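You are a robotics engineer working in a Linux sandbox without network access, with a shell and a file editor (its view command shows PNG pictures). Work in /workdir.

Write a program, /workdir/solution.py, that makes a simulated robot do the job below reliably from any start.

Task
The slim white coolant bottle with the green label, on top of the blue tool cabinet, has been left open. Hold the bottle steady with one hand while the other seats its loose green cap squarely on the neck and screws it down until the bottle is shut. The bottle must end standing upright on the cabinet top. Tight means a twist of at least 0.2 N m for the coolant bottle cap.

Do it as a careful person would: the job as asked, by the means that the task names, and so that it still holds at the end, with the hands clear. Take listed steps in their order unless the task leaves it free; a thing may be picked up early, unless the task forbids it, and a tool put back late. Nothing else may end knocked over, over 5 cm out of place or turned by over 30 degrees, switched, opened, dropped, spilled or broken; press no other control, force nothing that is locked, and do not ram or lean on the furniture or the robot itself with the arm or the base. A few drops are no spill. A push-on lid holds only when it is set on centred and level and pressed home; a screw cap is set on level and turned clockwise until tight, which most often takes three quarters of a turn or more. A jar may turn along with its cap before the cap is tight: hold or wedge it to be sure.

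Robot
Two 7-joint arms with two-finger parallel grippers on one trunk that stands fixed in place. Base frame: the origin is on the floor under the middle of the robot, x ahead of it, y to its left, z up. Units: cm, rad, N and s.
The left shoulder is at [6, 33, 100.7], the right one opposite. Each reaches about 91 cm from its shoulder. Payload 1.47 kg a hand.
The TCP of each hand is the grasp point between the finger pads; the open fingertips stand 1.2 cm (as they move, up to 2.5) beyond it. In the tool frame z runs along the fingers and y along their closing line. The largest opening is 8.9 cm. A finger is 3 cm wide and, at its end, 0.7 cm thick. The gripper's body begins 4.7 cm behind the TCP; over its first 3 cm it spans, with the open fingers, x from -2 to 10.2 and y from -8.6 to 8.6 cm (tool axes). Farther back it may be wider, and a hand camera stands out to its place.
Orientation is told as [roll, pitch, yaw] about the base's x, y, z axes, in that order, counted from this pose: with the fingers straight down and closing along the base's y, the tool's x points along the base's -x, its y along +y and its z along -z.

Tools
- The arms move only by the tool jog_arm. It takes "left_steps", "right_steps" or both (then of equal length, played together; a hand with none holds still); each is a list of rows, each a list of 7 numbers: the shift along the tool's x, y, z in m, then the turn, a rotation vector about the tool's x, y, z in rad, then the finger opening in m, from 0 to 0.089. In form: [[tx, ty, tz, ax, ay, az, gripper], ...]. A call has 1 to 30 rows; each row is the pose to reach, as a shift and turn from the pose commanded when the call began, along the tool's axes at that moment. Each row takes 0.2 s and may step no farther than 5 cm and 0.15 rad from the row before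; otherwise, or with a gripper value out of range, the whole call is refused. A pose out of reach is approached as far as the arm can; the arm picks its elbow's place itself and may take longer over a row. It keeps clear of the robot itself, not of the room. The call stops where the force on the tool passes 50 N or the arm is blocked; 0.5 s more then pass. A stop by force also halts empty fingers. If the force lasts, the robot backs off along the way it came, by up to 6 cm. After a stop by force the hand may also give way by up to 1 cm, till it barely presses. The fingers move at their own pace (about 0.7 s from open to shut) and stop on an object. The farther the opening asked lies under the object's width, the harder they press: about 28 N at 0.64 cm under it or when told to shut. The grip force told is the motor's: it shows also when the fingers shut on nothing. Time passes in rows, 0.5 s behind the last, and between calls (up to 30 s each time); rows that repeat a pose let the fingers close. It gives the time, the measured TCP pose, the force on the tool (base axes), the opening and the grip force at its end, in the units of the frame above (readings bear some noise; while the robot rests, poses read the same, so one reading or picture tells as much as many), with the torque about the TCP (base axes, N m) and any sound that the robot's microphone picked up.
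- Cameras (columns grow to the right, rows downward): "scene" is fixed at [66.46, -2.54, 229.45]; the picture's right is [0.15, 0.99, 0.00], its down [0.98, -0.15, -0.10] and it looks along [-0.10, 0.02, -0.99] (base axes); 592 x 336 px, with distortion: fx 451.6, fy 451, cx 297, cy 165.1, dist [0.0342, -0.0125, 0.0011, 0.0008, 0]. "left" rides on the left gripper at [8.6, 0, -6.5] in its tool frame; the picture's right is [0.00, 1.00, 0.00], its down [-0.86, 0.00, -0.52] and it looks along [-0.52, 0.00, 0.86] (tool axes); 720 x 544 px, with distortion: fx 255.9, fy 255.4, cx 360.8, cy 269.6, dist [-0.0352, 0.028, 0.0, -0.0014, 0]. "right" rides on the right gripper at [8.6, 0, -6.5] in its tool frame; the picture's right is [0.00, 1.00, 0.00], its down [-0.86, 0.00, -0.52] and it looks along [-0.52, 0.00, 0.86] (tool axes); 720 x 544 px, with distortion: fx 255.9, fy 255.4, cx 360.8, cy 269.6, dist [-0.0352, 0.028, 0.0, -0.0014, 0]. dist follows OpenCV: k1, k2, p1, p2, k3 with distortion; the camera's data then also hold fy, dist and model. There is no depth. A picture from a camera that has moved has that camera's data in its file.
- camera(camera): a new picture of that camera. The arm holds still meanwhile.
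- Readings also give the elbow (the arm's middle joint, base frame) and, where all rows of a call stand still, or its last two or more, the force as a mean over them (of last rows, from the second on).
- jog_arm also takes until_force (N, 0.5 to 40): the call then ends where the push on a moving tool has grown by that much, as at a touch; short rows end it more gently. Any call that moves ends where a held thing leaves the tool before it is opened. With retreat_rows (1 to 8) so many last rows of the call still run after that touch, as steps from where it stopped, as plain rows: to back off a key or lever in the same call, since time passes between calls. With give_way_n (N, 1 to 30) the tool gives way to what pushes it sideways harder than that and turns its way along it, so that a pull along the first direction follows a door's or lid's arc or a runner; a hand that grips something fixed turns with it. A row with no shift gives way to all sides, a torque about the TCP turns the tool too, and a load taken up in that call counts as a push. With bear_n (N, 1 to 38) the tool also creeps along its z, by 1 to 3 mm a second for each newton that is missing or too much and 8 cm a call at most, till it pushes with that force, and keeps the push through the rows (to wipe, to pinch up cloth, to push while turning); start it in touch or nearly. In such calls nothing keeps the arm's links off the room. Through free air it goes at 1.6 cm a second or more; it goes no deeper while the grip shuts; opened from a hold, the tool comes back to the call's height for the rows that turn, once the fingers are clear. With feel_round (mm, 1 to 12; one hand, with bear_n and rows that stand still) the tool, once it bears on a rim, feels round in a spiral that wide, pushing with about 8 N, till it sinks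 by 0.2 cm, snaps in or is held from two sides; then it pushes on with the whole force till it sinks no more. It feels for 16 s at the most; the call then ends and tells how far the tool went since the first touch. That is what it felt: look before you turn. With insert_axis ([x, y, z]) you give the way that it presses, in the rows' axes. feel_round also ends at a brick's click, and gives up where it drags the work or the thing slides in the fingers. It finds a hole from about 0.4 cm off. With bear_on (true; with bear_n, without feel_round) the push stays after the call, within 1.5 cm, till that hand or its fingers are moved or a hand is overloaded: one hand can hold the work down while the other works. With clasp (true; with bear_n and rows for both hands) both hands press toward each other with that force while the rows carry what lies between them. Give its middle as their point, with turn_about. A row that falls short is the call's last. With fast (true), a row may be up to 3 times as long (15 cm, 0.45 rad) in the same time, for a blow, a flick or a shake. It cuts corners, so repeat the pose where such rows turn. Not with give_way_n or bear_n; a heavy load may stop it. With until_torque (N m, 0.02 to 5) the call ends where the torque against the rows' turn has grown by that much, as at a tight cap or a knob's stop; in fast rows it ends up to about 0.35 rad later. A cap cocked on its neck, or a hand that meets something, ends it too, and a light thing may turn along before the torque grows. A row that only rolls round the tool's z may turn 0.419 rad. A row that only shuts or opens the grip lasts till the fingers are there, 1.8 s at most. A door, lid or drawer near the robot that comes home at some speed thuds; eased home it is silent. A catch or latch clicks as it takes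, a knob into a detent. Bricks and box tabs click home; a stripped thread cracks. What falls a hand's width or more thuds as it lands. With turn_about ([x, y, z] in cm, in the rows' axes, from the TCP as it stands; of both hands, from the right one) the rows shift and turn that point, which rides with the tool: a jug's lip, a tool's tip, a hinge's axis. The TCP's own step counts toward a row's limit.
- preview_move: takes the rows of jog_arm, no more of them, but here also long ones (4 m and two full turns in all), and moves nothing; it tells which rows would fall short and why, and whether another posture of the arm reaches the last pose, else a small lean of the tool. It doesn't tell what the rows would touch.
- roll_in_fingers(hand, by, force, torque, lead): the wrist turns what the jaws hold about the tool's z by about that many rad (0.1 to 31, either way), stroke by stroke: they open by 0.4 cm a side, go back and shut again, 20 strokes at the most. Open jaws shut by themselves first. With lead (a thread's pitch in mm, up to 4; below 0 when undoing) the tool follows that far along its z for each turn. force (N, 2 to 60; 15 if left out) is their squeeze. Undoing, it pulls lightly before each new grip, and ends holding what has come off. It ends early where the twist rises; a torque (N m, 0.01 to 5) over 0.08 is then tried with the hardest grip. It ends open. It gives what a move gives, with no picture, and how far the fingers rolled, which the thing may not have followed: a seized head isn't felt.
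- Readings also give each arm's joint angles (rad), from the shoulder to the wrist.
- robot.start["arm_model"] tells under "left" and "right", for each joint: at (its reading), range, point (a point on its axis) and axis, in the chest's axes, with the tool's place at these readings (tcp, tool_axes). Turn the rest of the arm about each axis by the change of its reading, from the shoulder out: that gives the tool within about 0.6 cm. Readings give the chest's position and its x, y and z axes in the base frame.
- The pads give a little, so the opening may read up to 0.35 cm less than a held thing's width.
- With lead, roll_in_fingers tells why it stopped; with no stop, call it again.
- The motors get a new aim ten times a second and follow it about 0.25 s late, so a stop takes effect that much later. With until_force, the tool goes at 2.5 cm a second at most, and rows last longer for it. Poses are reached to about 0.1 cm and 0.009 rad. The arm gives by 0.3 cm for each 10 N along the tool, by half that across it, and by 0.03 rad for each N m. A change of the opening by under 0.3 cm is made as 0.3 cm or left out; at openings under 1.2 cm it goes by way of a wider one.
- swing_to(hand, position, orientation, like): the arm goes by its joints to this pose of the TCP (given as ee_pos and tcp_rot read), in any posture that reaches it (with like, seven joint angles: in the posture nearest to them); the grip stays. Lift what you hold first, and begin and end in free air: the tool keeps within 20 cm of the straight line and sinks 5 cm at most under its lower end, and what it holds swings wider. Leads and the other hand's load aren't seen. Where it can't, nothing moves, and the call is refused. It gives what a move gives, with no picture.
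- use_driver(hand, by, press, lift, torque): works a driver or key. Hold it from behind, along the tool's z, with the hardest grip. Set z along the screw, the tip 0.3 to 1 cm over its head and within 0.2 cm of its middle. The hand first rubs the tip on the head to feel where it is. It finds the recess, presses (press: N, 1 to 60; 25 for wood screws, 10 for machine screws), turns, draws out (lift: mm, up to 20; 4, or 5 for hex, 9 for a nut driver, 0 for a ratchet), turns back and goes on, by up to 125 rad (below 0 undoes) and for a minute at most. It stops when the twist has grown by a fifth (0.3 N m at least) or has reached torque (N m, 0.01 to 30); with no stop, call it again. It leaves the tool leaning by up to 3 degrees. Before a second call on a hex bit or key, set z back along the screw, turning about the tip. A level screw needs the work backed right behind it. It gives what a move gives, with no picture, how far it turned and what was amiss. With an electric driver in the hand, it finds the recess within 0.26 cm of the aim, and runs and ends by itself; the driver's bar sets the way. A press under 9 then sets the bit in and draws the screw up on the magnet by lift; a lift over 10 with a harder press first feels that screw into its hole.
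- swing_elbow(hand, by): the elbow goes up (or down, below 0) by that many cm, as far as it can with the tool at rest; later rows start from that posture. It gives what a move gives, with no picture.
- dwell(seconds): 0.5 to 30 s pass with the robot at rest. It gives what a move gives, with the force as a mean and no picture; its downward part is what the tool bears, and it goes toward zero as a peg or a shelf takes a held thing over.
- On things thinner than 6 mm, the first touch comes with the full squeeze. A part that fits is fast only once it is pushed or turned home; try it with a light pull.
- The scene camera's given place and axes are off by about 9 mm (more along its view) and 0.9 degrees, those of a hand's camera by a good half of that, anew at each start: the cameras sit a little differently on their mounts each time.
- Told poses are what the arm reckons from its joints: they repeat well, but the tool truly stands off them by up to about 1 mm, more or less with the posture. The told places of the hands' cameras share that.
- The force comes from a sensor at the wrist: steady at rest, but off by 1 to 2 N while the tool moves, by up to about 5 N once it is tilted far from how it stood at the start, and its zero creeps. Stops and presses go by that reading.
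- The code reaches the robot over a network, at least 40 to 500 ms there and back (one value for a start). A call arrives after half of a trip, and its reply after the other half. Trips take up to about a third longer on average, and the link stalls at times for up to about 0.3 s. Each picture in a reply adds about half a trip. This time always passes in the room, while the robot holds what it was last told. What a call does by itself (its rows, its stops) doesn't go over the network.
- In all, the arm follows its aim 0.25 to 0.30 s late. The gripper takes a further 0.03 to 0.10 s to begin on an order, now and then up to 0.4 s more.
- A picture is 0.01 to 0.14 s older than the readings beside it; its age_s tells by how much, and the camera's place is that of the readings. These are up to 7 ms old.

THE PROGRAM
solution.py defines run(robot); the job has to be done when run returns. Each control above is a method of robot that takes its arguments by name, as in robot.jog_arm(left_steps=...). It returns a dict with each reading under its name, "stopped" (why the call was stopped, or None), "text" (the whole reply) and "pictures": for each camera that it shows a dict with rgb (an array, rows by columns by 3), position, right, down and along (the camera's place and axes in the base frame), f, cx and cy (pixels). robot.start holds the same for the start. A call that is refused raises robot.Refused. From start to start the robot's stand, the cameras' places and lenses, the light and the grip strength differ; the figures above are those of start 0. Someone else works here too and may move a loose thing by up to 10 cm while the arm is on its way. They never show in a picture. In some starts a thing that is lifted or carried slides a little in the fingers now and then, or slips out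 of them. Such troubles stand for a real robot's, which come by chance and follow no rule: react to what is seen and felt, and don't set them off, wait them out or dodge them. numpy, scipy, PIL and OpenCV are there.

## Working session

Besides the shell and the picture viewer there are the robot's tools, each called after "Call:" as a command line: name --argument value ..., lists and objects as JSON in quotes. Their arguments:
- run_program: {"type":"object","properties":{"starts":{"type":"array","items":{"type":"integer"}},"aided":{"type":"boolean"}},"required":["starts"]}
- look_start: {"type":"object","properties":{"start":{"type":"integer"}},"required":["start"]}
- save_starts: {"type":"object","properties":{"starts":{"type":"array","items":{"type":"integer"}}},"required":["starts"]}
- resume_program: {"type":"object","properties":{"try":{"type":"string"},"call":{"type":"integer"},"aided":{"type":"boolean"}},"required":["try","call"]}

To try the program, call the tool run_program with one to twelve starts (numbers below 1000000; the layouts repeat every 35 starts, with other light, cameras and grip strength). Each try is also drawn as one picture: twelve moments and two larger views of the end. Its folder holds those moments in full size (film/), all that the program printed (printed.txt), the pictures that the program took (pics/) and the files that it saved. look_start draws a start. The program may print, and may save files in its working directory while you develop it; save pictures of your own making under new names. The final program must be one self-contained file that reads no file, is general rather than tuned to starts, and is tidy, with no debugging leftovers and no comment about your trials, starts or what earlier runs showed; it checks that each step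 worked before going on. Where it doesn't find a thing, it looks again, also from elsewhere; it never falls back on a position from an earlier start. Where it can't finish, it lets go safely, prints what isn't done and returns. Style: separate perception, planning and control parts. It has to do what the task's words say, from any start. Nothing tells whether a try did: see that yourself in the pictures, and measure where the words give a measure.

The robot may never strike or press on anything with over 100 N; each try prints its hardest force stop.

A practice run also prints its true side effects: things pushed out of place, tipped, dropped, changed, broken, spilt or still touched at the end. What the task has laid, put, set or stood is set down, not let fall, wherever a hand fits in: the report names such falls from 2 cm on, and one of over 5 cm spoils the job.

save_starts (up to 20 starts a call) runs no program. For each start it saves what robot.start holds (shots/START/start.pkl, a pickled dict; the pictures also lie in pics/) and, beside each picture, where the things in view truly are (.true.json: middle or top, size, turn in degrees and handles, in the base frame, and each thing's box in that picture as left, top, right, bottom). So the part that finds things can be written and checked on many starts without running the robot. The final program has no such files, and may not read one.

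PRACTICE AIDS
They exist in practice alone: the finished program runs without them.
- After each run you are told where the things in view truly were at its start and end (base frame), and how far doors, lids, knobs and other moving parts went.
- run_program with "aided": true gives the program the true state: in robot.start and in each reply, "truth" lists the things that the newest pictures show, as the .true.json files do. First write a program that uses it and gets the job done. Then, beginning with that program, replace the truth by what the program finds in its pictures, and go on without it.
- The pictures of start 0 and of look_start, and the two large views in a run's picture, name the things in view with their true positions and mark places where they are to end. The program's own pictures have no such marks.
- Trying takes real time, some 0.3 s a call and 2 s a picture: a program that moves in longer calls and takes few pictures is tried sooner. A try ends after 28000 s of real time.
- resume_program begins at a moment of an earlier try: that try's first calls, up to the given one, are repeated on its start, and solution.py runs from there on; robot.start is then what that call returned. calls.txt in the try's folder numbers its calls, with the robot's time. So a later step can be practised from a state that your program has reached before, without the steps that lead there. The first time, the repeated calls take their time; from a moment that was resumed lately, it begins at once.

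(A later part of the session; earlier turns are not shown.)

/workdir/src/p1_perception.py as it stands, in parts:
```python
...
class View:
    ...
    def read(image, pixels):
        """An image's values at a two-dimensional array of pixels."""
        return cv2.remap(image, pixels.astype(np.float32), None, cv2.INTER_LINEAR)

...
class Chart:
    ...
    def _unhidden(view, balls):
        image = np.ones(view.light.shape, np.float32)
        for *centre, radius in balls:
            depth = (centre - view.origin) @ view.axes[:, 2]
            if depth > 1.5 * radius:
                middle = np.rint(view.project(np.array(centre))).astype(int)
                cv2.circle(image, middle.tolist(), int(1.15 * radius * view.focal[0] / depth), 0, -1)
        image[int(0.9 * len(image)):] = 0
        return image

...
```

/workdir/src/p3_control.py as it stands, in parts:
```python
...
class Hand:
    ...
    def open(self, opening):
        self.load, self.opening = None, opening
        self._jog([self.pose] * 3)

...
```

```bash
    pose = Pose(flat(target) + UP * (table + height), outward(target) + turn, lean).backed(back)
    while spare_reach(pose) < 1 and apart(pose.point, RIGHT_SHOULDER) > 30:
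        pose = pose.shifted(-level(outward(pose.point)))
    return pose


def grip_on(cap, attitude):
    """The pose of that attitude whose pads cover the cap, with their tips just off the ground."""
    pad = np.array([(x, 0, z) for x in np.linspace(-PAD_HALF_WIDTH, PAD_HALF_WIDTH, 13)
                    for z in np.linspace(0, PAD_TIP, 10)]) @ attitude.axes.T
    low = pad[pad[:, 2] < pad[:, 2].min() + (1.1 if abs(cap.axis[2]) > 0.7 else 1.9)].mean(axis=0)
    pose = replace(attitude, point=cap.centre - low)
    return pose.shifted(pose.rising * (cap.bottom + TIP_GAP - pose.tip_height))


def approach_clearance(room, pose):
    return min(room.clearance(pose.shifted(pose.rising * height)) for height in (0, HOVER / 2, HOVER))


def crowding(clearance):
    return 2.0 * max(0.0, 2.0 - clearance)


def plan_carry(room, cap):
    """The grip from which an upright cap goes straight up and on to the neck, or None."""
    options = []
    for turn in np.arange(-90, 91, 7.5) * DEG:
        grip = grip_on(cap, Pose(cap.centre, outward(room.neck) + HALF_STROKE + turn, WORK_LEAN))
        clearance = room.clearance_along([grip.shifted(-0.1 * UP), grip.shifted(UP * BOTTLE_HEIGHT)])
        clearance = min(clearance, room.clearance(grip))
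        if clearance > 0.3:
            options.append((abs(turn) + crowding(clearance), grip))
    return min(options, key=lambda option: option[0])[1] if options else None


def grips_across(room, cap):
    """(cost, pose) of all free grips across the cap's diameter."""
    lies_flat = abs(cap.axis[2]) > 0.9
    straight = outward(cap.centre)
    for turn in wrapped((0 if lies_flat else azimuth(cap.axis) - straight) + np.arange(24) * 15 * DEG):
        for lean in np.array([60, 45, 30, 20, 12]) * DEG:
            unrolled = Pose(cap.centre, straight + turn, lean)
            closing = unit(np.cross(unrolled.axes[:, 2], cap.axis))
            if abs(turn) > 105 * DEG or abs(closing[2]) > np.sin(21 * DEG):
                continue
            roll = azimuth(unrolled.axes.T @ closing) - np.pi / 2
            for option in roll + np.pi * np.arange(-1, 3):
                pose = grip_on(cap, replace(unrolled, roll=option))
                if abs(wrist_turn(pose)) < 160 * DEG and approach_clearance(room, pose) > 0.3:
                    yield (crowding(approach_clearance(room, pose)) + 3 * abs(closing[2])
                           + 0.3 * abs(option) + 0.3 * abs(turn)), pose


def open_spot(room, near):
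    """A bare place on the mat, well inside its edges, clear of the bottle and easy to reach."""
    points = room.chart.points
    merit = (np.minimum(room.chart.to_anything, 9) + 0.7 * np.minimum(apart(points, room.neck), 17)
             - 0.08 * apart(points, near) - 0.4 * np.maximum(apart(points, RIGHT_SHOULDER) - 68, 0))
    merit[room.chart.to_anything < 4] = -np.inf
    return flat(points[np.unravel_index(np.argmax(merit), merit.shape)]) + UP * room.table


def landing(pose, held, spot):
    """The pose of that attitude in which the held cap or the fingers first touch the mat at spot."""
    pose = pose.with_cap_at(held, spot)
    return pose.shifted(UP * max(0.0, spot[2] - pose.tip_height))


def plan_regrip(room, cap):
    """A grip and a pose to let go in that leave the cap upright in the open, or None.

    The wrist can't turn a cap right over: one that lies upside down is first stood on its edge.
    """
    spot = open_spot(room, cap.centre)
    releases = [Pose(spot, outward(spot) + turn, lean, roll)
                for lean in np.array([60, 45, 30, 20, 12]) * DEG for roll in (0, -np.pi, np.pi)
                for turn in np.arange(-45, 46, 15) * DEG]
    releases = [(pose, pose.axes[2]) for pose in releases if abs(wrist_turn(pose)) < 160 * DEG]
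    pairs = []
    for cost, grip in grips_across(room, cap):
        held = grip.holding(cap)
        for release, upward in releases:
            tilt = np.arccos(np.clip(upward @ held.axis, -1, 1))
            effort = 0.3 * abs(release.roll - grip.roll) + 0.3 * abs(release.heading - outward(spot))
            if tilt < 50 * DEG:
                pairs.append((cost + effort + 2 * tilt, grip, release))
            elif abs(tilt - np.pi / 2) < 6 * DEG or tilt > 170 * DEG:
                pairs.append((cost + effort + 5 * tilt, grip, release))
    best = None
    for cost, grip, release in sorted(pairs, key=lambda pair: pair[0])[:400]:
        if best is not None and cost >= best[0]:
            break
        held = grip.holding(cap)
        release = landing(release, held, spot)
        fall = release.carrying(held).bottom - spot[2]
        clearance = approach_clearance(room, release)
        cost += crowding(clearance) + fall
        if clearance > 0.3 and fall < 1.3 and (best is None or cost < best[0]):
            if room.route(grip.shifted(UP * HOVER), release.shifted(UP * HOVER))[1] > 0.3:
                best = (cost, grip, release)
    return None if best is None else best[1:]


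def close_look(room, cap, turn):
    """A pose over the cap, as low as is free, that shows it between the fingers."""
    grip = grip_on(cap, Pose(cap.centre, outward(cap.centre) + turn, WORK_LEAN))
    for height in (HOVER, 11, 17):
        if room.clearance(grip.shifted(UP * height)) > 1.5:
            return grip.shifted(UP * height)
    return lookout(cap.centre, room.table, 4, 26, WORK_LEAN, turn)


def face_look(room, cap):
    """A free pose from which the camera sees as much as it can of one face of a cap on its edge."""
    def squareness(pose):
        return abs(unit(pose.point + 11 * UP - cap.centre) @ cap.axis)

    poses = [Pose(flat(cap.centre) + UP * (room.table + height), outward(cap.centre) + turn, WORK_LEAN)
             .shifted(level(outward(cap.centre) + turn + aside) * -13)
             for turn in np.arange(-45, 46, 15) * DEG for aside in np.array([-45, 0, 45]) * DEG
             for height in (7, 14, 26)]
    return max((pose for pose in poses if room.clearance(pose) > 1.5), key=squareness, default=None)


def screwing_pose(neck, turn):
    """The right hand with a cap just over the neck."""
    cap = Cap(neck + UP * (OVER_RIM + CAP_HEIGHT / 2), UP)
    return grip_on(cap, Pose(neck, outward(neck) + turn, WORK_LEAN))


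def holding_pose(neck):
    """The left hand round the bottle's body, from the side, clear of the right hand's strokes."""
    point = neck - UP * (BOTTLE_HEIGHT - 8.5)
    return Pose(point, outward(neck) - 68 * DEG, 88 * DEG).backed(0.3)


def plan_work_place(room, cap, distance_to_cap):
    """The nearest place for the neck that the right hand reaches and the bottle can get to."""
    rim = spokes(UP, 24) * (BOTTLE_RADIUS + 0.6)
    toward_shoulder = outward(room.neck) + np.pi
    for distance in np.arange(0, 17, 0.5):
        for aside in np.array([0, -15, 15, -30, 30, -45, 45, -60, 60]) * DEG:
            place = room.neck + distance * level(toward_shoulder + aside)
            if spare_reach(screwing_pose(place, HALF_STROKE)) < 0 or apart(place, cap.centre) < distance_to_cap:
                continue
            swept = (np.linspace(room.neck, place, 8)[:, None] + rim).reshape(-1, 3)
            swept = swept[apart(swept, room.neck) > BOTTLE_RADIUS + 1.6]
            if (np.all(room.chart.look_up(room.chart.to_anything, swept) > 0)
                    and np.all(apart(swept, cap.centre) > CAP_RADIUS + 0.3)):
                return place
    return None
E
cat > src/p3_control.py <<'E'


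# --------------------------------------------------------------------------------------
# Control
# --------------------------------------------------------------------------------------

POINTING_DOWN = np.diag([-1.0, 1.0, -1.0])
WORKING_POSTURES = {"right": [0.75, -0.3, -0.3, 1.9, 0.0, 0.7, 0.0],
                    "left": [2.0, -1.3, -1.3, 2.5, 0.4, -0.7, -1.5]}


class Hand:
    """One arm and its gripper. pose is what it was last told; load is the width of what it holds."""

    def __init__(self, robot, side):
        self.robot, self.side = robot, side
        self.reply = robot.start
        self.opening = FULL_OPENING
        self.pose = None
        self.load = None

    def reading(self, name):
        return np.asarray(self.reply[f"{self.side}_{name}"], float)

    @property
    def measured(self):
        axes = Rotation.from_euler("xyz", self.reading("tcp_rot")).as_matrix() @ POINTING_DOWN
        return self.pose.nearest(self.reading("ee_pos"), axes)

    @property
    def gap(self):
        return float(self.reading("finger_gap"))

    def twist(self, pivot):
        """The torque on the hand about an upright line through pivot."""
        lever = (self.reading("ee_pos") - pivot) / 100
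        return float((self.reading("moment") + np.cross(lever, self.reading("wrist_force")))[2])

    def swing(self, pose):
        """Goes to a pose by the joints, into the arm's working posture."""
        orientation = Rotation.from_matrix(pose.axes @ POINTING_DOWN).as_euler("xyz")
        self.reply = self.robot.swing_to(hand=self.side, position=pose.point.tolist(),
                                         orientation=orientation.tolist(), like=WORKING_POSTURES[self.side])
        self.pose = pose
        self.pose = self.measured

    def _jog(self, poses, **options):
        """One call through these poses; returns why it stopped, if it did."""
        start, axes = self.pose.point, self.pose.axes
        rows = [[*(axes.T @ (pose.point - start) / 100).tolist(),
                 *Rotation.from_matrix(axes.T @ pose.axes).as_rotvec().tolist(),
                 min(self.opening / 100, 0.089)] for pose in poses]
        self.reply = self.robot.jog_arm(**{f"{self.side}_steps": rows}, **options)
        stopped = self.reply["stopped"]
        self.pose = poses[-1]
        if stopped or "bear_n" in options or np.linalg.norm(self.measured.point - self.pose.point) > 0.3:
            self.pose = self.measured
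        if self.load is not None and (self.gap < self.load - 0.8 or "left the tool" in (stopped or "")):
            self.load = None
            raise Trouble(f"what the {self.side} hand held slipped out")
        return stopped

    def _through(self, goals, step, turn_step, **options):
        poses = []
        for start, goal in zip([self.pose, *goals], goals):
            poses += start.toward(goal, step, turn_step)
        while poses:
            turns = [Rotation.from_matrix(self.pose.axes.T @ pose.axes).magnitude() for pose in poses[:30]]
            count = next((index for index, turn in enumerate(turns) if turn > 1.9), len(turns))
            stopped = self._jog(poses[:count], **options)
            if stopped:
                return stopped
            poses = poses[count:]
        return None

    def move(self, *goals, step=3.0, opening=None):
        """Moves through free air."""
        self.opening = self.opening if opening is None else opening
        for way in (goals, goals[-1:]):
            stopped = self._through(way, step, 0.12)
            miss = np.linalg.norm(self.measured.point - goals[-1].point)
            if stopped or miss > 3:
                break
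            if miss < 0.35:
                return
        raise Trouble(f"the {self.side} hand did not get where it was sent: {stopped or 'out of reach'}")

    def settle_at(self, point):
        """Trims the hand's measured place toward a point, as finely as the arm allows."""
        for _ in range(3):
            error = point - self.measured.point
            if np.linalg.norm(flat(error)) < 0.05:
                break
            self._jog([self.pose.shifted(error)])

    def feel(self, shift, force, step=0.15):
        """Moves by shift unless it meets that force first; tells whether it did."""
        return self._through([self.pose.shifted(shift)], step, 0.12, until_force=force) is not None

    def feel_round(self, millimetres):
        """Bears down and circles until what is held sinks into place."""
        self._jog([self.pose] * 3, bear_n=6, feel_round=millimetres,
                  insert_axis=(self.pose.axes.T @ -UP).tolist())

    def swing_round(self, pivot, heading, lead=0.0, **options):
        """Turns about an upright line, rising by lead for each turn; tells whether it was stopped."""
        start = self.pose
        count = max(1, int(np.ceil(abs(heading - start.heading) / 0.11)))
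        poses = [start.swung(pivot, angle).shifted(UP * lead * (angle - start.heading) / (2 * np.pi))
                 for angle in np.linspace(start.heading, heading, count + 1)[1:]]
        return self._jog(poses, **options) is not None

    def open(self, opening):
        self.load, self.opening = None, opening
        self._jog([self.pose] * 3)

    def grip(self, width):
        """Shuts on a thing of about that width."""
        self.opening = 0.0
        for _ in range(2):
            self._jog([self.pose] * 3)
            if self.gap < width + 0.25:
                break
        if not width - 0.55 < self.gap < width + 0.25:
            raise Trouble(f"the {self.side} hand shut to {self.gap:.1f} cm instead of {width:.1f} cm")
        self.load = self.gap
E
cat > src/p4_task.py <<'E'


# --------------------------------------------------------------------------------------
# The job
# --------------------------------------------------------------------------------------

ROUNDS = 24
STANDOFF = 19.0
TWIST_AIM, TWIST_ENOUGH = 0.45, 0.28
FEWEST_TURNS, MOST_TURNS = 0.45, 2.2


class Job:
    def __init__(self, robot):
        self.robot = robot
        self.right, self.left = Hand(robot, "right"), Hand(robot, "left")
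        self.mount = None       # of the right camera, once it is measured
        self.table = None
        self.chart = None
        self.neck = None
        self.cap_place = None   # where to look for the cap first
        self.held = None        # the cap in the right tool's frame
        self.on_neck = False    # the right hand is at a cap that touches the neck
        self.shut = False

    @property
    def room(self):
        left = None if self.left.pose is None else hand_balls(self.left.pose, max(self.left.gap, 7))
        return Room(self.table, self.chart, self.neck, left)

    def picture(self, camera):
        return self.robot.camera(camera=camera)["pictures"][camera]

    def look(self):
        return View(self.picture("right"), np.zeros(6) if self.mount is None else self.mount)

    def travel(self, goal, opening=None, step=3.0):
        if self.right.pose is None:
            self.right.swing(goal)
        else:
            self.right.move(*self.room.route(self.right.pose, goal)[0], opening=opening, step=step)

    # ---- Finding things

    def first_sight(self):
        """A rough place for the cap, and with it the height of the cabinet top."""
        def views():
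            yield from (View(self.robot.start["pictures"][camera]) for camera in ("scene", "right", "left"))
            yield View(self.picture("scene"))
            for heading in np.array([30, 0, 60]) * DEG:
                self.right.swing(Pose(RIGHT_SHOULDER + 45 * level(heading) + 35 * UP, heading, 50 * DEG))
                yield self.look()

        for view in views():
            cap = find_flat_cap(view)
            if cap is not None:
                self.cap_place, self.table = cap.centre, cap.bottom
                return
        raise Trouble("the cap is not to be seen")

    def lookouts(self):
        """Poses to look for the cap from, the likeliest first."""
        def over(place, back=10, turn=0):
            return lookout(place, self.table, back, 28, 50 * DEG, turn * DEG)

        yield over(self.cap_place)
        for camera in ("scene", "left"):
            cap = find_lying_cap(View(self.picture(camera)), self.table, 0.3)
            if cap is not None:
                yield over(cap.centre, 2)
        place = self.cap_place if self.neck is None else self.neck
        yield from (over(place, back, turn) for back, turn in ((14, 50), (14, -45), (28, 0), (2, 0)))

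    def survey(self):
        """Finds the cap, the bottle and the bare parts of the mat."""
        for pose in self.lookouts():
            self.travel(pose, FULL_OPENING)
            view = self.look()
            if self.neck is not None and self.cap_on_neck(view) is not None:
                return self.cap_on_neck(view)
            cap = find_lying_cap(view, self.table)
            if cap is not None:
                break
        else:
            self.release_bottle()
            raise Trouble("the cap is not to be seen")
        self.cap_place = cap.centre
        if self.mount is None:
            self.table = cap.bottom
        self.chart = Chart(view, cap, self.table, hand_balls(self.right.measured, FULL_OPENING))
        if self.left.load is None:
            self.neck = find_neck(view, self.at_rim_height(cap.centre), 32)
            if self.neck is None:
                self.watch_neck(cap.centre)
        if self.mount is None:
            self.measure_mount(view, cap)
            return self.survey()
        return cap if abs(cap.axis[2]) > 0.7 else self.inspect(cap)

    def at_rim_height(self, place):
        return flat(place) + UP * (self.table + BOTTLE_HEIGHT)

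    def cap_on_neck(self, view):
        return find_cap_near(view, Cap(self.neck, UP), 2.2)

    def watch_neck(self, near):
        """Takes the right hand to where it sees the neck well."""
        for back, height, turn in ((12, 26, 0), (22, 32, 0), (14, 32, 40), (14, 32, -35)):
            self.travel(lookout(near, self.table, back, height, WORK_LEAN, turn * DEG), FULL_OPENING)
            neck = find_neck(self.look(), self.at_rim_height(near), 28)
            if neck is not None:
                self.neck = neck
                return
        raise Trouble("the bottle's neck is not to be seen")

    def measure_mount(self, overview, cap):
        """Looks at the cap from two sides, to learn how the right camera really sits."""
        sightings = [(overview, find_cap_near(overview, cap, 3.0))]
        for turn in (-28 * DEG, 32 * DEG):
            self.travel(close_look(self.room, cap, turn), CAP_OPENING)
            view = self.look()
            sightings.append((view, find_cap_near(view, cap, 3.0)))
            if sightings[-1][1] is None:
                raise Trouble("the cap is not where it was")
        mount, place, disagreement = fit_mount([(view, seen.centre) for view, seen in sightings])
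        if disagreement > 0.25:
            raise Trouble("the views of the cap disagree")
        self.mount, self.table = mount, Cap(place, cap.axis).bottom

    def inspect(self, cap):
        """Which way the closed side faces, for a cap that stands on its edge."""
        pose = face_look(self.room, cap)
        if pose is None:
            return cap
        self.travel(pose, FULL_OPENING)
        seen = find_lying_cap(self.look(), self.table)
        return cap if seen is None else seen

    # ---- The left hand and the bottle

    def hold_bottle(self):
        """Comes in from the side, making sure at each stage that the bottle is still there."""
        self.watch_neck(self.neck)
        grip = holding_pose(self.neck)
        if self.left.pose is None:
            self.left.swing(grip.backed(STANDOFF).shifted(5 * UP))
        for distance in (STANDOFF, 12.5, 7.0, 0.0):
            if distance:
                self.left.move(grip.backed(distance), opening=FULL_OPENING)
            elif self.left.feel(grip.point - self.left.pose.point, 4, step=0.5):
                raise Trouble("the left hand met something on its way to the bottle")
            if self.neck_now(0.8) is None:
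                raise Trouble("the bottle is not where it was")
        self.left.grip(2 * BOTTLE_RADIUS)
        self.confirm_neck()

    def neck_now(self, within):
        """The bottle's top, open or capped, if it is still about where it was."""
        view = self.look()
        cap = self.cap_on_neck(view)
        top = find_neck(view, self.neck, 3) if cap is None else self.at_rim_height(cap.centre)
        return top if top is not None and apart(top, self.neck) < within else None

    def confirm_neck(self):
        neck = self.neck_now(1.2)
        if neck is None:
            self.release_bottle()
            raise Trouble("the bottle does not stand in the left hand as it should")
        self.neck = neck

    def move_bottle(self, place):
        """Lifts the bottle just off the mat, stands it at place and grips it afresh."""
        lifted = self.left.pose.shifted(0.7 * UP)
        self.left.move(lifted, step=0.3)
        self.left.move(lifted.shifted(flat(place - self.neck)), step=0.8)
        self.neck = place
        self.left.feel(-1.5 * UP, 3, step=0.1)
        self.left.open(2 * BOTTLE_RADIUS + 0.8)
        self.left.move(self.left.pose.at_height(holding_pose(place).point[2]))
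        self.left.grip(2 * BOTTLE_RADIUS)
        self.watch_neck(place)

    def release_bottle(self):
        """Opens the left hand and draws it straight back."""
        if self.left.pose is None or self.neck is None:
            return
        grip = holding_pose(self.neck)
        if self.left.load is not None and self.left.pose.point[2] > grip.point[2] + 0.5:
            self.left.feel(-1.5 * UP, 3, step=0.1)
        if self.left.opening < FULL_OPENING:
            self.left.open(FULL_OPENING)
        short = (grip.point - self.left.pose.point) @ level(self.left.pose.heading)
        if short < STANDOFF - 1:
            self.left.move(self.left.pose.backed(min(STANDOFF - short, STANDOFF)), step=1.5)

    # ---- The right hand and the cap

    def take_cap(self, cap, grip):
        """Looks once more from close by, feels for the ground and shuts on the cap."""
        self.travel(grip.shifted(grip.rising * HOVER), CAP_OPENING)
        view = self.look()
        seen = find_cap_near(view, cap, 1.5)
        if seen is None:
            raise Trouble("the cap is not where it was")
        if cap.upright and not with_closed_side(view, seen).upright:
            raise Trouble("the cap lies upside down")
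        grip = grip_on(seen, grip)
        self.right.move(grip.shifted(grip.rising * 1.0))
        touched = self.right.feel(grip.rising * -2.4, 4)
        error = self.right.pose.tip_height - seen.bottom
        if not touched or abs(error) > 0.9:
            raise Trouble("the fingers did not meet the ground beside the cap")
        self.right.move(self.right.pose.shifted(grip.rising * TIP_GAP))
        self.right.grip(2 * CAP_RADIUS)
        held = self.right.measured.holding(Cap(seen.centre + UP * error, seen.axis))
        self.held = Cap(held.centre * [1, 0, 1], held.axis)
        return error

    def put_cap_down(self, release):
        self.travel(release.shifted(UP * HOVER), step=2.0)
        self.right.move(release.shifted(UP * 1.2), step=2.0)
        self.cap_place = release.point
        self.right.feel(-2.6 * UP, 3)
        self.right.open(CAP_OPENING + 0.6)
        self.right.move(self.right.pose.shifted(UP * HOVER), step=1.5)

    def make_ready(self, cap):
        """One step toward an upright cap that lies in the open."""
        plan = plan_regrip(self.room, cap)
        if plan is None and self.left.load is not None:
            self.release_bottle()
        elif plan is None:
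            place = plan_work_place(self.room, cap, apart(cap.centre, self.neck) + 5)
            if place is None:
                raise Trouble("there is no way to get at the cap")
            self.hold_bottle()
            self.move_bottle(place)
        else:
            grip, release = plan
            self.take_cap(cap, grip)
            self.right.move(self.right.pose.shifted(grip.rising * HOVER), step=1.5)
            self.put_cap_down(release)

    def bring_cap_over_neck(self):
        """Stops short of the neck, sees cap and rim in one picture and closes the gap."""
        over = screwing_pose(self.neck, HALF_STROKE).with_cap_at(self.held, self.neck + UP * OVER_RIM)
        self.right.move(self.right.pose.at_height(over.point[2]), over.backed(5.5), step=2.5)
        for farther in (0.0, 2.5):
            if farther:
                self.right.move(self.right.pose.backed(farther))
            view = self.look()
            cap = find_cap_near(view, self.right.measured.carrying(self.held), 1.0)
            rim = find_neck(view, self.neck, 2)
            if cap is not None and rim is not None:
                break
        else:
            raise Trouble("the cap is not seen in the fingers, or the neck is not seen beyond it")
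        self.neck, self.held = rim, self.right.measured.holding(cap)
        goal = self.right.measured.with_cap_at(self.held, rim + UP * OVER_RIM).point
        self.right.move(self.right.pose.shifted(goal - self.right.measured.point), step=1.5)
        self.right.settle_at(goal)

    def cap_depth(self):
        return self.neck[2] - self.right.measured.carrying(self.held).bottom

    def seat_cap(self):
        """Lowers the cap into its seat, feeling for it if the cap lands on the rim."""
        self.on_neck = True
        if not self.right.feel(-UP * (OVER_RIM + SEAT_DEPTH + 0.7), 4, step=0.1):
            raise Trouble("the cap did not meet the neck")
        if self.cap_depth() < 0.65 * SEAT_DEPTH:
            self.right.feel_round(5)
        if self.cap_depth() < 0.55 * SEAT_DEPTH:
            raise Trouble("the cap did not go down on the neck")

    def grip_cap_on_neck(self, cap):
        """Takes hold of a cap that sits on the neck."""
        grip = grip_on(cap, screwing_pose(self.neck, -HALF_STROKE))
        self.travel(grip.shifted(UP * 3).backed(3), CAP_OPENING)
        cap = self.cap_on_neck(self.look())
        if cap is None:
            raise Trouble("the cap is not where it was")
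        grip = grip_on(cap, grip)
        self.right.move(grip.shifted(2 * UP), grip, step=1.0)
        self.on_neck = True
        self.right.grip(2 * CAP_RADIUS)
        self.held = self.right.measured.holding(cap)

    def fresh_grip(self, pivot, heading):
        if self.right.load is not None:
            self.right.open(CAP_OPENING)
        if self.right.swing_round(pivot, heading):
            raise Trouble("the right hand met something as it swung back")
        self.right.grip(2 * CAP_RADIUS)

    def screw_down(self):
        """Turns the cap clockwise, stroke by stroke, until it is tight."""
        pivot = self.right.pose.carrying(self.held).centre
        first, last = outward(pivot) + HALF_STROKE, outward(pivot) - HALF_STROKE
        turns, stiff_strokes = 0.0, 0
        while turns < MOST_TURNS:
            start, idle = self.right.pose.heading, self.right.twist(pivot)
            stopped = self.right.swing_round(pivot, last, THREAD_PITCH, until_torque=0.25)
            if stopped or self.right.twist(pivot) - idle > 0.25:
                twist = self.tighten(pivot, idle, last - 6 * DEG)
                stiff_strokes += twist > TWIST_ENOUGH
                if twist > 0.85 * TWIST_AIM or stiff_strokes > 1:
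                    return turns + (start - self.right.pose.heading) / (2 * np.pi), twist
            turns += (start - self.right.pose.heading) / (2 * np.pi)
            self.fresh_grip(pivot, first)
        raise Trouble("the cap turns without getting tight")

    def tighten(self, pivot, idle, last):
        """Turns on in small steps; returns the twist that was borne, and ends with open fingers."""
        while self.right.twist(pivot) - idle < TWIST_AIM and self.right.pose.heading > last:
            if self.right.swing_round(pivot, self.right.pose.heading - 2 * DEG, THREAD_PITCH):
                break
        loaded = self.right.twist(pivot)
        self.right.open(CAP_OPENING)
        return loaded - self.right.twist(pivot)

    def take_cap_off(self):
        """Lifts the cap off the neck, undoing it for as long as the thread holds it."""
        pivot = self.right.pose.carrying(self.held).centre
        for _ in range(int(MOST_TURNS * np.pi / HALF_STROKE)):
            before = self.right.pose
            if self.right.load is not None:
                if not self.right.feel(UP * (SEAT_DEPTH + OVER_RIM + 0.4), 4):
                    self.on_neck = False
                    self.right.move(self.right.pose.backed(7), step=1.5)
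                    return
                self.right.move(before)
            if self.right.load is None or before.heading > outward(pivot):
                self.fresh_grip(pivot, outward(pivot) - HALF_STROKE)
            self.right.swing_round(pivot, outward(pivot) + HALF_STROKE, THREAD_PITCH)
        raise Trouble("the cap does not come off")

    def free_right_hand(self):
        """Puts down what the right hand holds and raises it."""
        if self.right.pose is None:
            return
        if self.right.load is not None and self.on_neck:
            self.take_cap_off()
        if self.right.load is not None:
            spot = open_spot(self.room, self.cap_place)
            self.put_cap_down(landing(self.right.pose, self.held, spot))
        elif self.on_neck or self.right.pose.point[2] < self.table + HOVER:
            self.right.open(CAP_OPENING + 0.6)
            self.right.move(self.right.pose.shifted(UP * 3).backed(2 * self.on_neck), step=1.5)
        self.on_neck = False

    # ---- The whole

    def advance(self):
        """Looks how things stand and goes on from there."""
        if self.table is None:
            self.first_sight()
        cap = self.survey()
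        if cap.bottom > self.table + BOTTLE_HEIGHT / 2:
            if self.left.load is None:
                self.hold_bottle()
            self.grip_cap_on_neck(cap)
            return self.free_right_hand()
        place = self.neck if self.left.load is not None else plan_work_place(self.room, cap, 0.0)
        if place is None or not cap.upright:
            return self.make_ready(cap)
        if plan_carry(replace(self.room, neck=place, left_hand=hand_balls(holding_pose(place), 7)), cap) is None:
            return self.make_ready(cap)
        if self.left.load is None:
            self.hold_bottle()
            if apart(place, self.neck) > 1.0:
                self.move_bottle(place)
        grip = plan_carry(self.room, cap)
        if grip is None:
            return self.make_ready(cap)
        error = self.take_cap(cap, grip)
        if abs(cap.bottom - self.table) < 0.8:
            self.trim_heights(error)
        self.bring_cap_over_neck()
        self.seat_cap()
        turns, twist = self.screw_down()
        if turns < FEWEST_TURNS:
            self.right.grip(2 * CAP_RADIUS)
            raise Trouble("the cap jammed before it was screwed down")
        self.free_right_hand()
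        self.check_result()
        print(f"The bottle is shut: {turns:.2f} turns, twist {twist:.2f} N m.")

    def trim_heights(self, error):
        """Brings the heights that the camera tells into line with those that the fingers felt."""
        self.mount = self.mount + np.r_[self.look_axes.T @ UP * error, np.zeros(3)]
        self.table += error
        self.neck = self.neck + UP * error

    def check_result(self):
        """With both hands off it, the bottle has to stand where it was, its cap down and level."""
        self.travel(lookout(self.neck, self.table, 12, 26, WORK_LEAN), FULL_OPENING)
        self.release_bottle()
        cap = self.cap_on_neck(self.look())
        if cap is None or apart(cap.centre, self.neck) > 1.0:
            raise Trouble("the capped bottle is not seen standing in its place")
        self.shut = True


def run(robot):
    job = Job(robot)
    trouble = None
    for _ in range(ROUNDS):
        try:
            job.free_right_hand()
            if job.left.load is None:
                job.release_bottle()
            job.advance()
        except (Trouble, robot.Refused) as error:
            trouble = error
            print(f"Looking again: {error}.")
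        if job.shut:
            return
    print(f"Not done: the bottle is not shut ({trouble}).")
E
python3 - <<'E'
p='/workdir/src/p4_task.py';s=open(p).read()
s=s.replace("""        self.mount = self.mount + np.r_[self.look_axes.T @ UP * error, np.zeros(3)]
""","""        self.mount = self.mount + np.r_[(self.right.pose.axes @ CAMERA_AXES).T @ UP * error, np.zeros(3)]
""")
open(p,'w').write(s)
p='/workdir/src/p0_head.py';s=open(p).read()
s=s.replace("FULL_OPENING = 8.9\n","CAMERA_AXES = np.array([[0, 1, 0], [-0.856, 0, -0.518], [-0.518, 0, 0.856]]).T\nFULL_OPENING = 8.9\n")
open(p,'w').write(s)
E
cat > dev/wrap.py <<'E'


# ---------------- dev logging
import builtins, functools, time as _time
_log = open('log.txt', 'w')
def L(*a): builtins.print(*a, file=_log, flush=True)
def print(*a): builtins.print(*a); L('PRINT', *a)
np.set_printoptions(precision=2, suppress=True, linewidth=250)
class Spy:
    def __init__(s, robot):
        s._r = robot; s.start = robot.start; s.Refused = robot.Refused; s.n = 0; s.clock = 0; s.truth = {}; s.hook = None
    def __getattr__(s, name):
        f = getattr(s._r, name)
        def call(**k):
            if s.hook and name == 'jog_arm': k = s.hook(s, k) or k
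            r = f(**k); s.n += 1; s.clock = r.get('clock', s.clock)
            if name == 'camera':
                T = {t['name'][8:]: t for t in r.get('truth', []) if t['name'].startswith('coolant')}
                s.truth.update(T)
                L(f"   #{s.n} pic {k['camera']}", *[(n, t['centre'], t['yaw'], t['tilt']) for n, t in T.items()])
            else:
                h = k.get('hand') or ('left' if 'left_steps' in k else 'right')
                L(f"   #{s.n} [{s.clock:.0f}] {h[0]} n={len(k.get(h+'_steps',[]))}", {a: b for a, b in k.items() if a.startswith(('until', 'feel'))} or '', r[h+'_ee_pos'], 'F', r[h+'_wrist_force'], 'M', r[h+'_moment'], 'gap', r[h+'_finger_gap'], 'q', np.round(r[h+'_joint angles'], 1).tolist(), (r['stopped'] or '')[:90], r.get('heard') or '', r.get('the right tool went since the first touch') or '')
            return r
        return call
def _fmt(x):
    if isinstance(x, Pose): return f"P({x.point} h{x.heading/DEG:.0f} l{x.lean/DEG:.0f} r{x.roll/DEG:.0f})"
    if isinstance(x, Cap): return f"C({x.centre} {x.axis})"
    if isinstance(x, (tuple, list)): return '(' + ' '.join(map(_fmt, x)) + ')'
    if isinstance(x, (float, np.floating)): return f"{x:.2f}"
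    if isinstance(x, (View, Room, Job)): return ''
    return str(x)
def _trace(f, name):
    @functools.wraps(f)
    def g(*a, **k):
        t = _time.process_time()
        if name[0] == '>': L(name, *map(_fmt, a))
        r = f(*a, **k)
        if r is not None or name[0] != '>': L('  =', name.lstrip('>'), _fmt(r), f'{_time.process_time()-t:.1f}s')
        return r
    return g
for _n in ['find_flat_cap', 'find_lying_cap', 'find_cap_near', 'find_neck', 'fit_mount', 'plan_carry', 'plan_regrip', 'plan_work_place', 'open_spot', 'face_evenness']:
    globals()[_n] = _trace(globals()[_n], _n)
for _n in ['survey', 'hold_bottle', 'move_bottle', 'take_cap', 'put_cap_down', 'make_ready', 'bring_cap_over_neck', 'seat_cap', 'cap_depth', 'screw_down', 'tighten', 'take_cap_off', 'check_result', 'grip_cap_on_neck', 'inspect']:
    setattr(Job, _n, _trace(getattr(Job, _n), '>' + _n))
_run = run
def run(robot):
    spy = Spy(robot)
    if 'SETUP' in globals(): SETUP(spy)
    try:
        _run(spy)
    except Exception:
        import traceback; L(traceback.format_exc()); raise
    if 'AFTER' in globals(): AFTER(spy)
E
cat > dev/after.py <<'E'
def AFTER(spy):
    spy.camera(camera='left')
E
cat > build.sh <<'E'
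#!/bin/bash
cd /workdir; cat src/p0_head.py src/p1_perception.py src/p2_planning.py src/p3_control.py src/p4_task.py "$@" > solution.py; python3 -m py_compile solution.py
E
chmod +x build.sh; ./build.sh dev/wrap.py dev/after.py
cat > dev/load.py <<'E'
import json,numpy as np,sys
from PIL import Image
exec(''.join(open(f'/workdir/src/{n}.py').read() for n in ['p0_head','p1_perception','p2_planning']))
B={0:(70.9,4.1),2:(74.4,7.6),1:(78.0,11.2)}
def load(f):
    j=json.load(open(f[:-4]+'.json'));j['rgb']=np.array(Image.open(f).convert('RGB'));return j
def startno(f):
    d=f.split('/')[1];return int(d.split('start')[-1])
def tb(f): return np.r_[B[startno(f)%35%3],115.8]
def tc(f): return tb(f)+[-10.8,-10.5,-19.0]
def toolpose(v):
    R=v.axes@CAMERA_AXES.T;R=Rotation.from_matrix(R).as_matrix();return Pose(0,0,0).nearest(v.origin-R@[8.6,0,-6.5],R)
def F(x):
    if isinstance(x, Pose): return f"P({x.point} h{x.heading/DEG:.0f} l{x.lean/DEG:.0f} r{x.roll/DEG:.0f})"
    if isinstance(x, Cap): return f"C({x.centre} {x.axis})"
    if isinstance(x, (tuple, list)): return '(' + ' '.join(map(F, x)) + ')'
    return str(x)
np.set_printoptions(precision=2,suppress=True,linewidth=200)
E
cat > dev/t4.py <<'E'
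exec(open('dev/load.py').read())
import time
out=[]
for f in sys.argv[1:]:
    v=View(load(f));cap=find_lying_cap(v,96.);p=toolpose(v);ch=Chart(v,cap,cap.bottom,hand_balls(p,8.9))
    neck=find_neck(v,flat(cap.centre)+UP*(cap.bottom+19.8),32)
    room=Room(cap.bottom,ch,neck);t=time.time()
    place=plan_work_place(room,cap,0);g=plan_carry(replace(room,neck=place,left_hand=hand_balls(holding_pose(place),7)),cap)
    print(f,F(cap),neck,place,F(g),open_spot(room,cap.centre),f'{time.time()-t:.1f}')
    rgb=v.sample(v.rgb,ch.points);m=np.dstack([ch.to_tall==0,ch.to_anything>0,ch.to_anything*0])*200
    out.append(np.vstack([rgb,m]))
    if f==sys.argv[-1]:
        for ax in [-UP]+list(level(np.arange(0,360,30)*DEG)):
            c=Cap(cap.centre+UP*(0 if ax[2] else 1.1),ax);t=time.time()
            r=replace(room,neck=place,left_hand=hand_balls(holding_pose(place),7))
            pl=plan_regrip(r,c)
            print(ax,F(pl),None if pl is None else F(pl[1].carrying(pl[0].holding(c))),f'{time.time()-t:.1f}s')
Image.fromarray(np.clip(np.hstack(out),0,255).astype(np.uint8)).resize((len(out)*322,644),0).save('dev/m.png')
E
python3 dev/t4.py runs/005_start{0,2,3,5,1}/pics/002_right.png
```

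```text
runs/005_start0/pics/002_right.png C([60.33 -6.32 97.46] [0. 0. 1.]) [ 70.49   3.63 116.46] [ 70.49   3.63 116.46] P([59.81 -6.98 99.43] h52 l60 r0) [60.33 -9.32 96.66] 0.1
runs/005_start2/pics/002_right.png C([63.98 -2.44 97.52] [0. 0. 1.]) [ 74.16   7.71 116.52] [ 74.16   7.71 116.52] P([63.47 -3.1  99.49] h53 l60 r0) [64.48 -5.94 96.72] 0.1
runs/005_start3/pics/002_right.png C([59.72 -5.97 96.7 ] [0. 0. 1.]) [ 70.44   4.09 115.7 ] [ 70.44   4.09 115.7 ] P([59.2  -6.64 98.67] h52 l60 r0) [58.22 -7.47 95.9 ] 0.1
runs/005_start5/pics/002_right.png C([64.36 -2.66 96.78] [0. 0. 1.]) [ 74.96   7.79 115.78] [ 74.96   7.79 115.78] P([63.85 -3.32 98.76] h53 l60 r0) [63.36 -4.66 95.98] 0.1
runs/005_start1/pics/002_right.png C([67.56  0.53 97.81] [0. 0. 1.]) [ 78.03  10.92 116.81] [ 75.9    9.61 116.81] P([66.76  0.3  99.79] h16 l60 r0) [66.06 -0.97 97.01] 0.1
[-0. -0. -1.] (P([ 67.56   0.2  100.09] h89 l30 r180) P([63.79 -0.9  99.44] h-2 l60 r0)) C([66.06 -0.97 99.11] [ 1.   -0.03 -0.  ]) 0.3s
[1. 0. 0.] (P([ 67.38  -0.03 100.7 ] h60 l20 r62) P([64.51 -0.92 99.86] h-2 l60 r0)) C([66.06 -0.97 98.8 ] [ 0.64 -0.02  0.77]) 0.2s
[0.87 0.5  0.  ] (P([ 67.32   0.24 100.3 ] h45 l20 r16) P([64.89 -0.93 99.76] h-2 l60 r0)) C([66.06 -0.97 98.93] [ 0.76 -0.03  0.65]) 0.1s
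[0.5  0.87 0.  ] (P([ 67.52  -0.02 100.52] h75 l30 r17) P([ 65.53  -0.95 100.54] h-2 l30 r0)) C([66.06 -0.97 98.93] [ 1.   -0.03  0.02]) 0.1s
[0. 1. 0.] (P([ 67.56   0.02 100.09] h90 l30 r0) P([ 65.56  -0.96 100.09] h-2 l30 r0)) C([66.06 -0.97 98.91] [ 1.   -0.03 -0.  ]) 0.2s
[-0.5   0.87  0.  ] (P([ 67.32   0.07 100.64] h75 l20 r-47) P([64.59 -0.92 99.91] h-2 l60 r0)) C([66.06 -0.97 98.87] [ 0.69 -0.02  0.72]) 0.2s
[-0.87  0.5   0.  ] (P([ 67.34  -0.06 100.68] h75 l20 r-76) P([64.48 -0.92 99.71] h-2 l60 r0)) C([66.06 -0.97 98.72] [ 0.57 -0.02  0.82]) 0.1s
[-1.  0.  0.] (P([66.77  0.53 99.79] h0 l60 r0) P([ 66.18  -0.95 100.01] h13 l12 r0)) C([66.06 -0.97 98.84] [-0.65 -0.15  0.74]) 0.2s
[-0.87 -0.5   0.  ] (P([ 67.13   0.27 100.09] h30 l30 r0) P([65.49 -0.95 99.95] h-2 l20 r-180)) C([66.06 -0.97 98.81] [ 0.64 -0.02  0.77]) 0.2s
[-0.5  -0.87  0.  ] (P([ 67.52  -0.02 100.52] h75 l30 r17) P([ 65.17  -0.94 100.27] h-2 l20 r-180)) C([66.06 -0.97 98.82] [ 0.66 -0.02  0.75]) 0.3s
[-0. -1.  0.] (P([ 67.56   0.02 100.09] h90 l30 r0) P([65.49 -0.95 99.95] h-2 l20 r-180)) C([66.06 -0.97 98.81] [ 0.64 -0.02  0.77]) 0.3s
[ 0.5  -0.87  0.  ] (P([ 67.32   0.07 100.64] h75 l20 r133) P([64.68 -0.93 99.79] h-2 l45 r0)) C([66.06 -0.97 98.64] [ 0.51 -0.02  0.86]) 0.3s
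[ 0.87 -0.5   0.  ] (P([ 67.17   0.04 100.68] h45 l20 r76) P([64.48 -0.92 99.71] h-2 l60 r0)) C([66.06 -0.97 98.72] [ 0.57 -0.02  0.82]) 0.2s
```

View /workdir/dev/m.png

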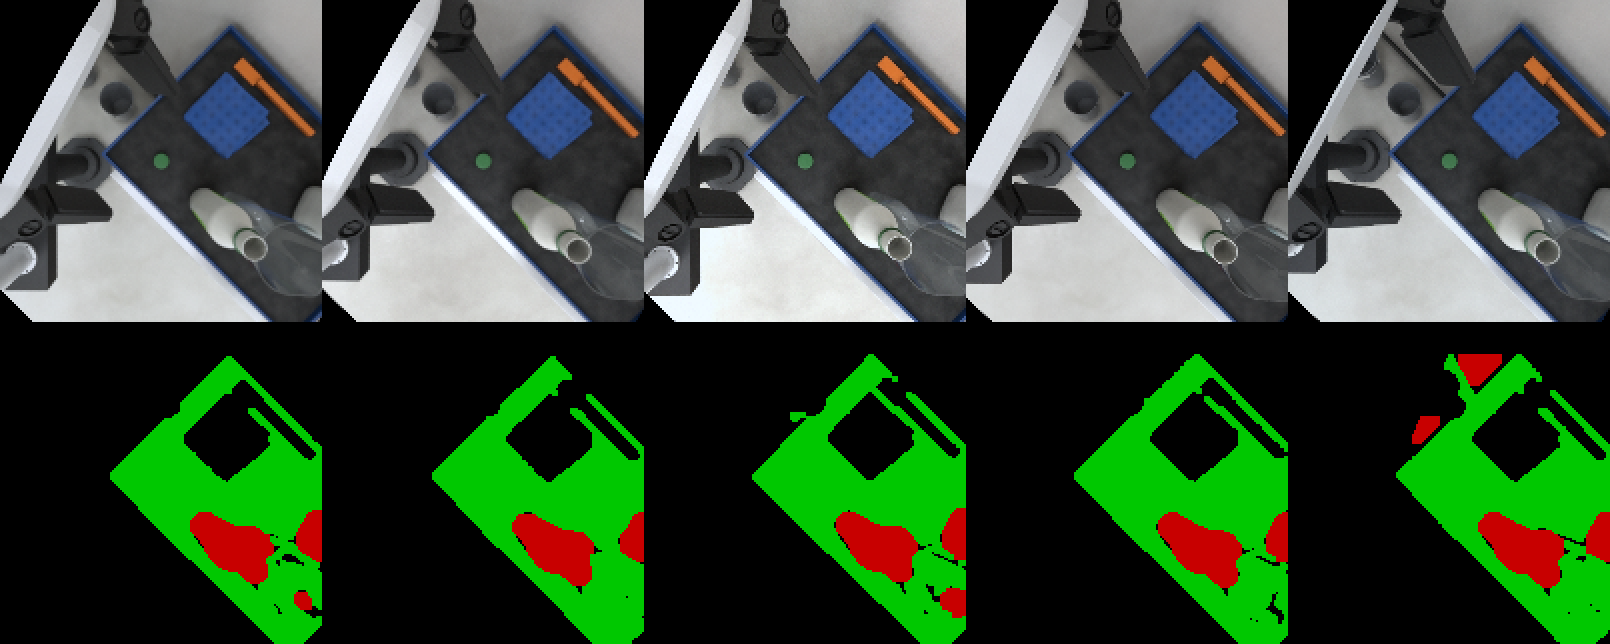

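```bash
cd /workdir; python3 - <<'E'
p='src/p1_perception.py';s=open(p).read()
s=s.replace("int(1.15 * radius * view.focal[0] / depth)","int((radius + 0.6) * view.focal[0] / depth)")
open(p,'w').write(s)
E
./build.sh dev/wrap.py dev/after.py
```

```text
(no output)
```

Call:
run_program --starts '[6,7,2]' --aided true

```text
start 6: the program ran to its end; ended at 700 s after 375 calls; force stops 0; side effects: coolant is still touched; coolant/cap is still touched; picture: runs/016_start6/film.png
truly, at the start (base frame, cm): coolant bottle middle [70.9, 4.1, 105.9], turned 135.0 degrees; coolant bottle cap middle [60.1, -6.4, 96.8], turned 135.0 degrees
truly, at the end (base frame, cm): coolant bottle middle [71.0, 4.1, 105.9], turned 135.0 degrees; coolant bottle cap middle [66.7, -1.6, 117.3], turned 132.0 degrees; measuring jug middle [79.9, 7.8, 103.2], turned -125.0 degrees; top tool cabinet drawer middle [78.0, 6.9, 86.3], slid to 0.0 (shut 0.0, open 37.5); folded cleaning cloth middle [76.7, -17.3, 97.0], turned 135.0 degrees; deionised water jug middle [102.5, 7.8, 109.4], turned -155.0 degrees; mixing paddle middle [88.7, -22.3, 96.6], turned -135.0 degrees; lid middle [102.5, 7.8, 122.0], turned -155.0 degrees
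truly, parts that move: top tool cabinet drawer slides from 0 (shut) to 375 (open) mm: 0 at the start, 0 to 0 on the way, 0 at the end; second tool cabinet drawer slides from 0 (shut) to 375 (open) mm: 0 at the start, 0 to 0 on the way, 0 at the end; third tool cabinet drawer slides from 0 (shut) to 375 (open) mm: 0 at the start, 0 to 0 on the way, 0 at the end
Looking again: the right hand did not get where it was sent: out of reach.
Looking again: the right hand did not get where it was sent: out of reach.
Looking again: the right hand did not get where it was sent: out of reach.
Looking again: the right hand did not get where it was sent: out of reach.
Looking again: the right hand did not get where it was sent: out of reach.
Looking again: the right hand did not get where it was sent: out of reach.
Looking again: the right hand did not get where it was sent: out of reach.
Looking again: the right hand did not get where it was sent: out of reach.
Looking again: the right hand did not get where it was sent: out of reach.
Looking again: the right hand did not get where it was sent: out of reach.
Looking again: the right hand did not get where it was sent: out of reach.
Looking again: the right hand did not get where it was sent: out of reach.
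Looking again: the right hand did not get where it was sent: out of reach.
Looking again: the right hand did not get where it was sent: out of reach.
Looking again: the right hand did not get where it was sent: out of reach.
Looking again: the right hand did not get where it was sent: out of reach.
Looking again: the right hand did not get where it was sent: out of reach.
Looking again: the right hand did not get where it was sent: out of reach.
Looking again: the right hand did not get where it was sent: out of reach.
Looking again: the right hand did not get where it was sent: out of reach.
Looking again: the right hand did not get where it was sent: out of reach.
Looking again: the right hand did not get where it was sent: out of reach.
Looking again: the right hand did not get where it was sent: out of reach.
Looking again: the right hand did not get where it was sent: out of reach.
Not done: the bottle is not shut (the right hand did not get where it was sent: out of reach).

start 7: the program ran to its end; ended at 123 s after 71 calls; force stops 0; side effects: none; picture: runs/016_start7/film.png
truly, at the start (base frame, cm): coolant bottle middle [78.0, 11.2, 105.9], turned 135.0 degrees
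truly, at the end (base frame, cm): coolant bottle middle [76.3, 10.0, 105.9], turned 133.0 degrees; coolant bottle cap middle [76.3, 10.0, 115.4], turned -132.0 degrees; measuring jug middle [87.0, 14.8, 103.2], turned -125.0 degrees; top tool cabinet drawer middle [85.0, 14.0, 86.3], slid to 0.0 (shut 0.0, open 37.5); folded cleaning cloth middle [83.8, -10.3, 97.0], turned 135.0 degrees; second tool cabinet drawer middle [85.0, 14.0, 75.5], slid to 0.0 (shut 0.0, open 37.5); mixing paddle middle [95.8, -15.2, 96.6], turned -135.0 degrees; lid middle [109.6, 14.8, 122.0], turned -155.0 degrees
truly, parts that move: top tool cabinet drawer slides from 0 (shut) to 375 (open) mm: 0 at the start, 0 to 0 on the way, 0 at the end; second tool cabinet drawer slides from 0 (shut) to 375 (open) mm: 0 at the start, 0 to 0 on the way, 0 at the end; third tool cabinet drawer slides from 0 (shut) to 375 (open) mm: 0 at the start, 0 to 0 on the way, 0 at the end
The bottle is shut: 0.75 turns, twist 0.40 N m.

start 2: the program ran to its end; ended at 620 s after 351 calls; force stops 0; side effects: coolant is still touched; coolant/cap is still touched; picture: runs/016_start2/film.png
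truly, at the start (base frame, cm): coolant bottle middle [74.4, 7.6, 105.9], turned 135.0 degrees
truly, at the end (base frame, cm): coolant bottle middle [74.4, 7.6, 105.9], turned 134.0 degrees; coolant bottle cap middle [66.1, -1.0, 117.3], turned 134.0 degrees; measuring jug middle [83.4, 11.3, 103.2], turned -125.0 degrees; top tool cabinet drawer middle [81.5, 10.4, 86.3], slid to 0.0 (shut 0.0, open 37.5); folded cleaning cloth middle [80.3, -13.8, 97.0], turned 135.0 degrees; deionised water jug middle [106.1, 11.3, 109.4], turned -155.0 degrees; mixing paddle middle [92.3, -18.7, 96.6], turned -135.0 degrees; lid middle [106.1, 11.3, 122.0], turned -155.0 degrees
truly, parts that move: top tool cabinet drawer slides from 0 (shut) to 375 (open) mm: 0 at the start, 0 to 0 on the way, 0 at the end; second tool cabinet drawer slides from 0 (shut) to 375 (open) mm: 0 at the start, 0 to 0 on the way, 0 at the end; third tool cabinet drawer slides from 0 (shut) to 375 (open) mm: 0 at the start, 0 to 0 on the way, 0 at the end
Looking again: the right hand did not get where it was sent: out of reach.
Looking again: the right hand did not get where it was sent: out of reach.
Looking again: the right hand did not get where it was sent: out of reach.
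Looking again: the right hand did not get where it was sent: out of reach.
Looking again: the right hand did not get where it was sent: out of reach.
Looking again: the right hand did not get where it was sent: out of reach.
Looking again: the right hand did not get where it was sent: out of reach.
Looking again: the right hand did not get where it was sent: out of reach.
Looking again: the right hand did not get where it was sent: out of reach.
Looking again: the right hand did not get where it was sent: out of reach.
Looking again: the right hand did not get where it was sent: out of reach.
Looking again: the right hand did not get where it was sent: out of reach.
Looking again: the right hand did not get where it was sent: out of reach.
Looking again: the right hand did not get where it was sent: out of reach.
Looking again: the right hand did not get where it was sent: out of reach.
Looking again: the right hand did not get where it was sent: out of reach.
Looking again: the right hand did not get where it was sent: out of reach.
Looking again: the right hand did not get where it was sent: out of reach.
Looking again: the right hand did not get where it was sent: out of reach.
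Looking again: the right hand did not get where it was sent: out of reach.
Looking again: the right hand did not get where it was sent: out of reach.
Looking again: the right hand did not get where it was sent: out of reach.
Looking again: the right hand did not get where it was sent: out of reach.
Looking again: the right hand did not get where it was sent: out of reach.
Not done: the bottle is not shut (the right hand did not get where it was sent: out of reach).
```

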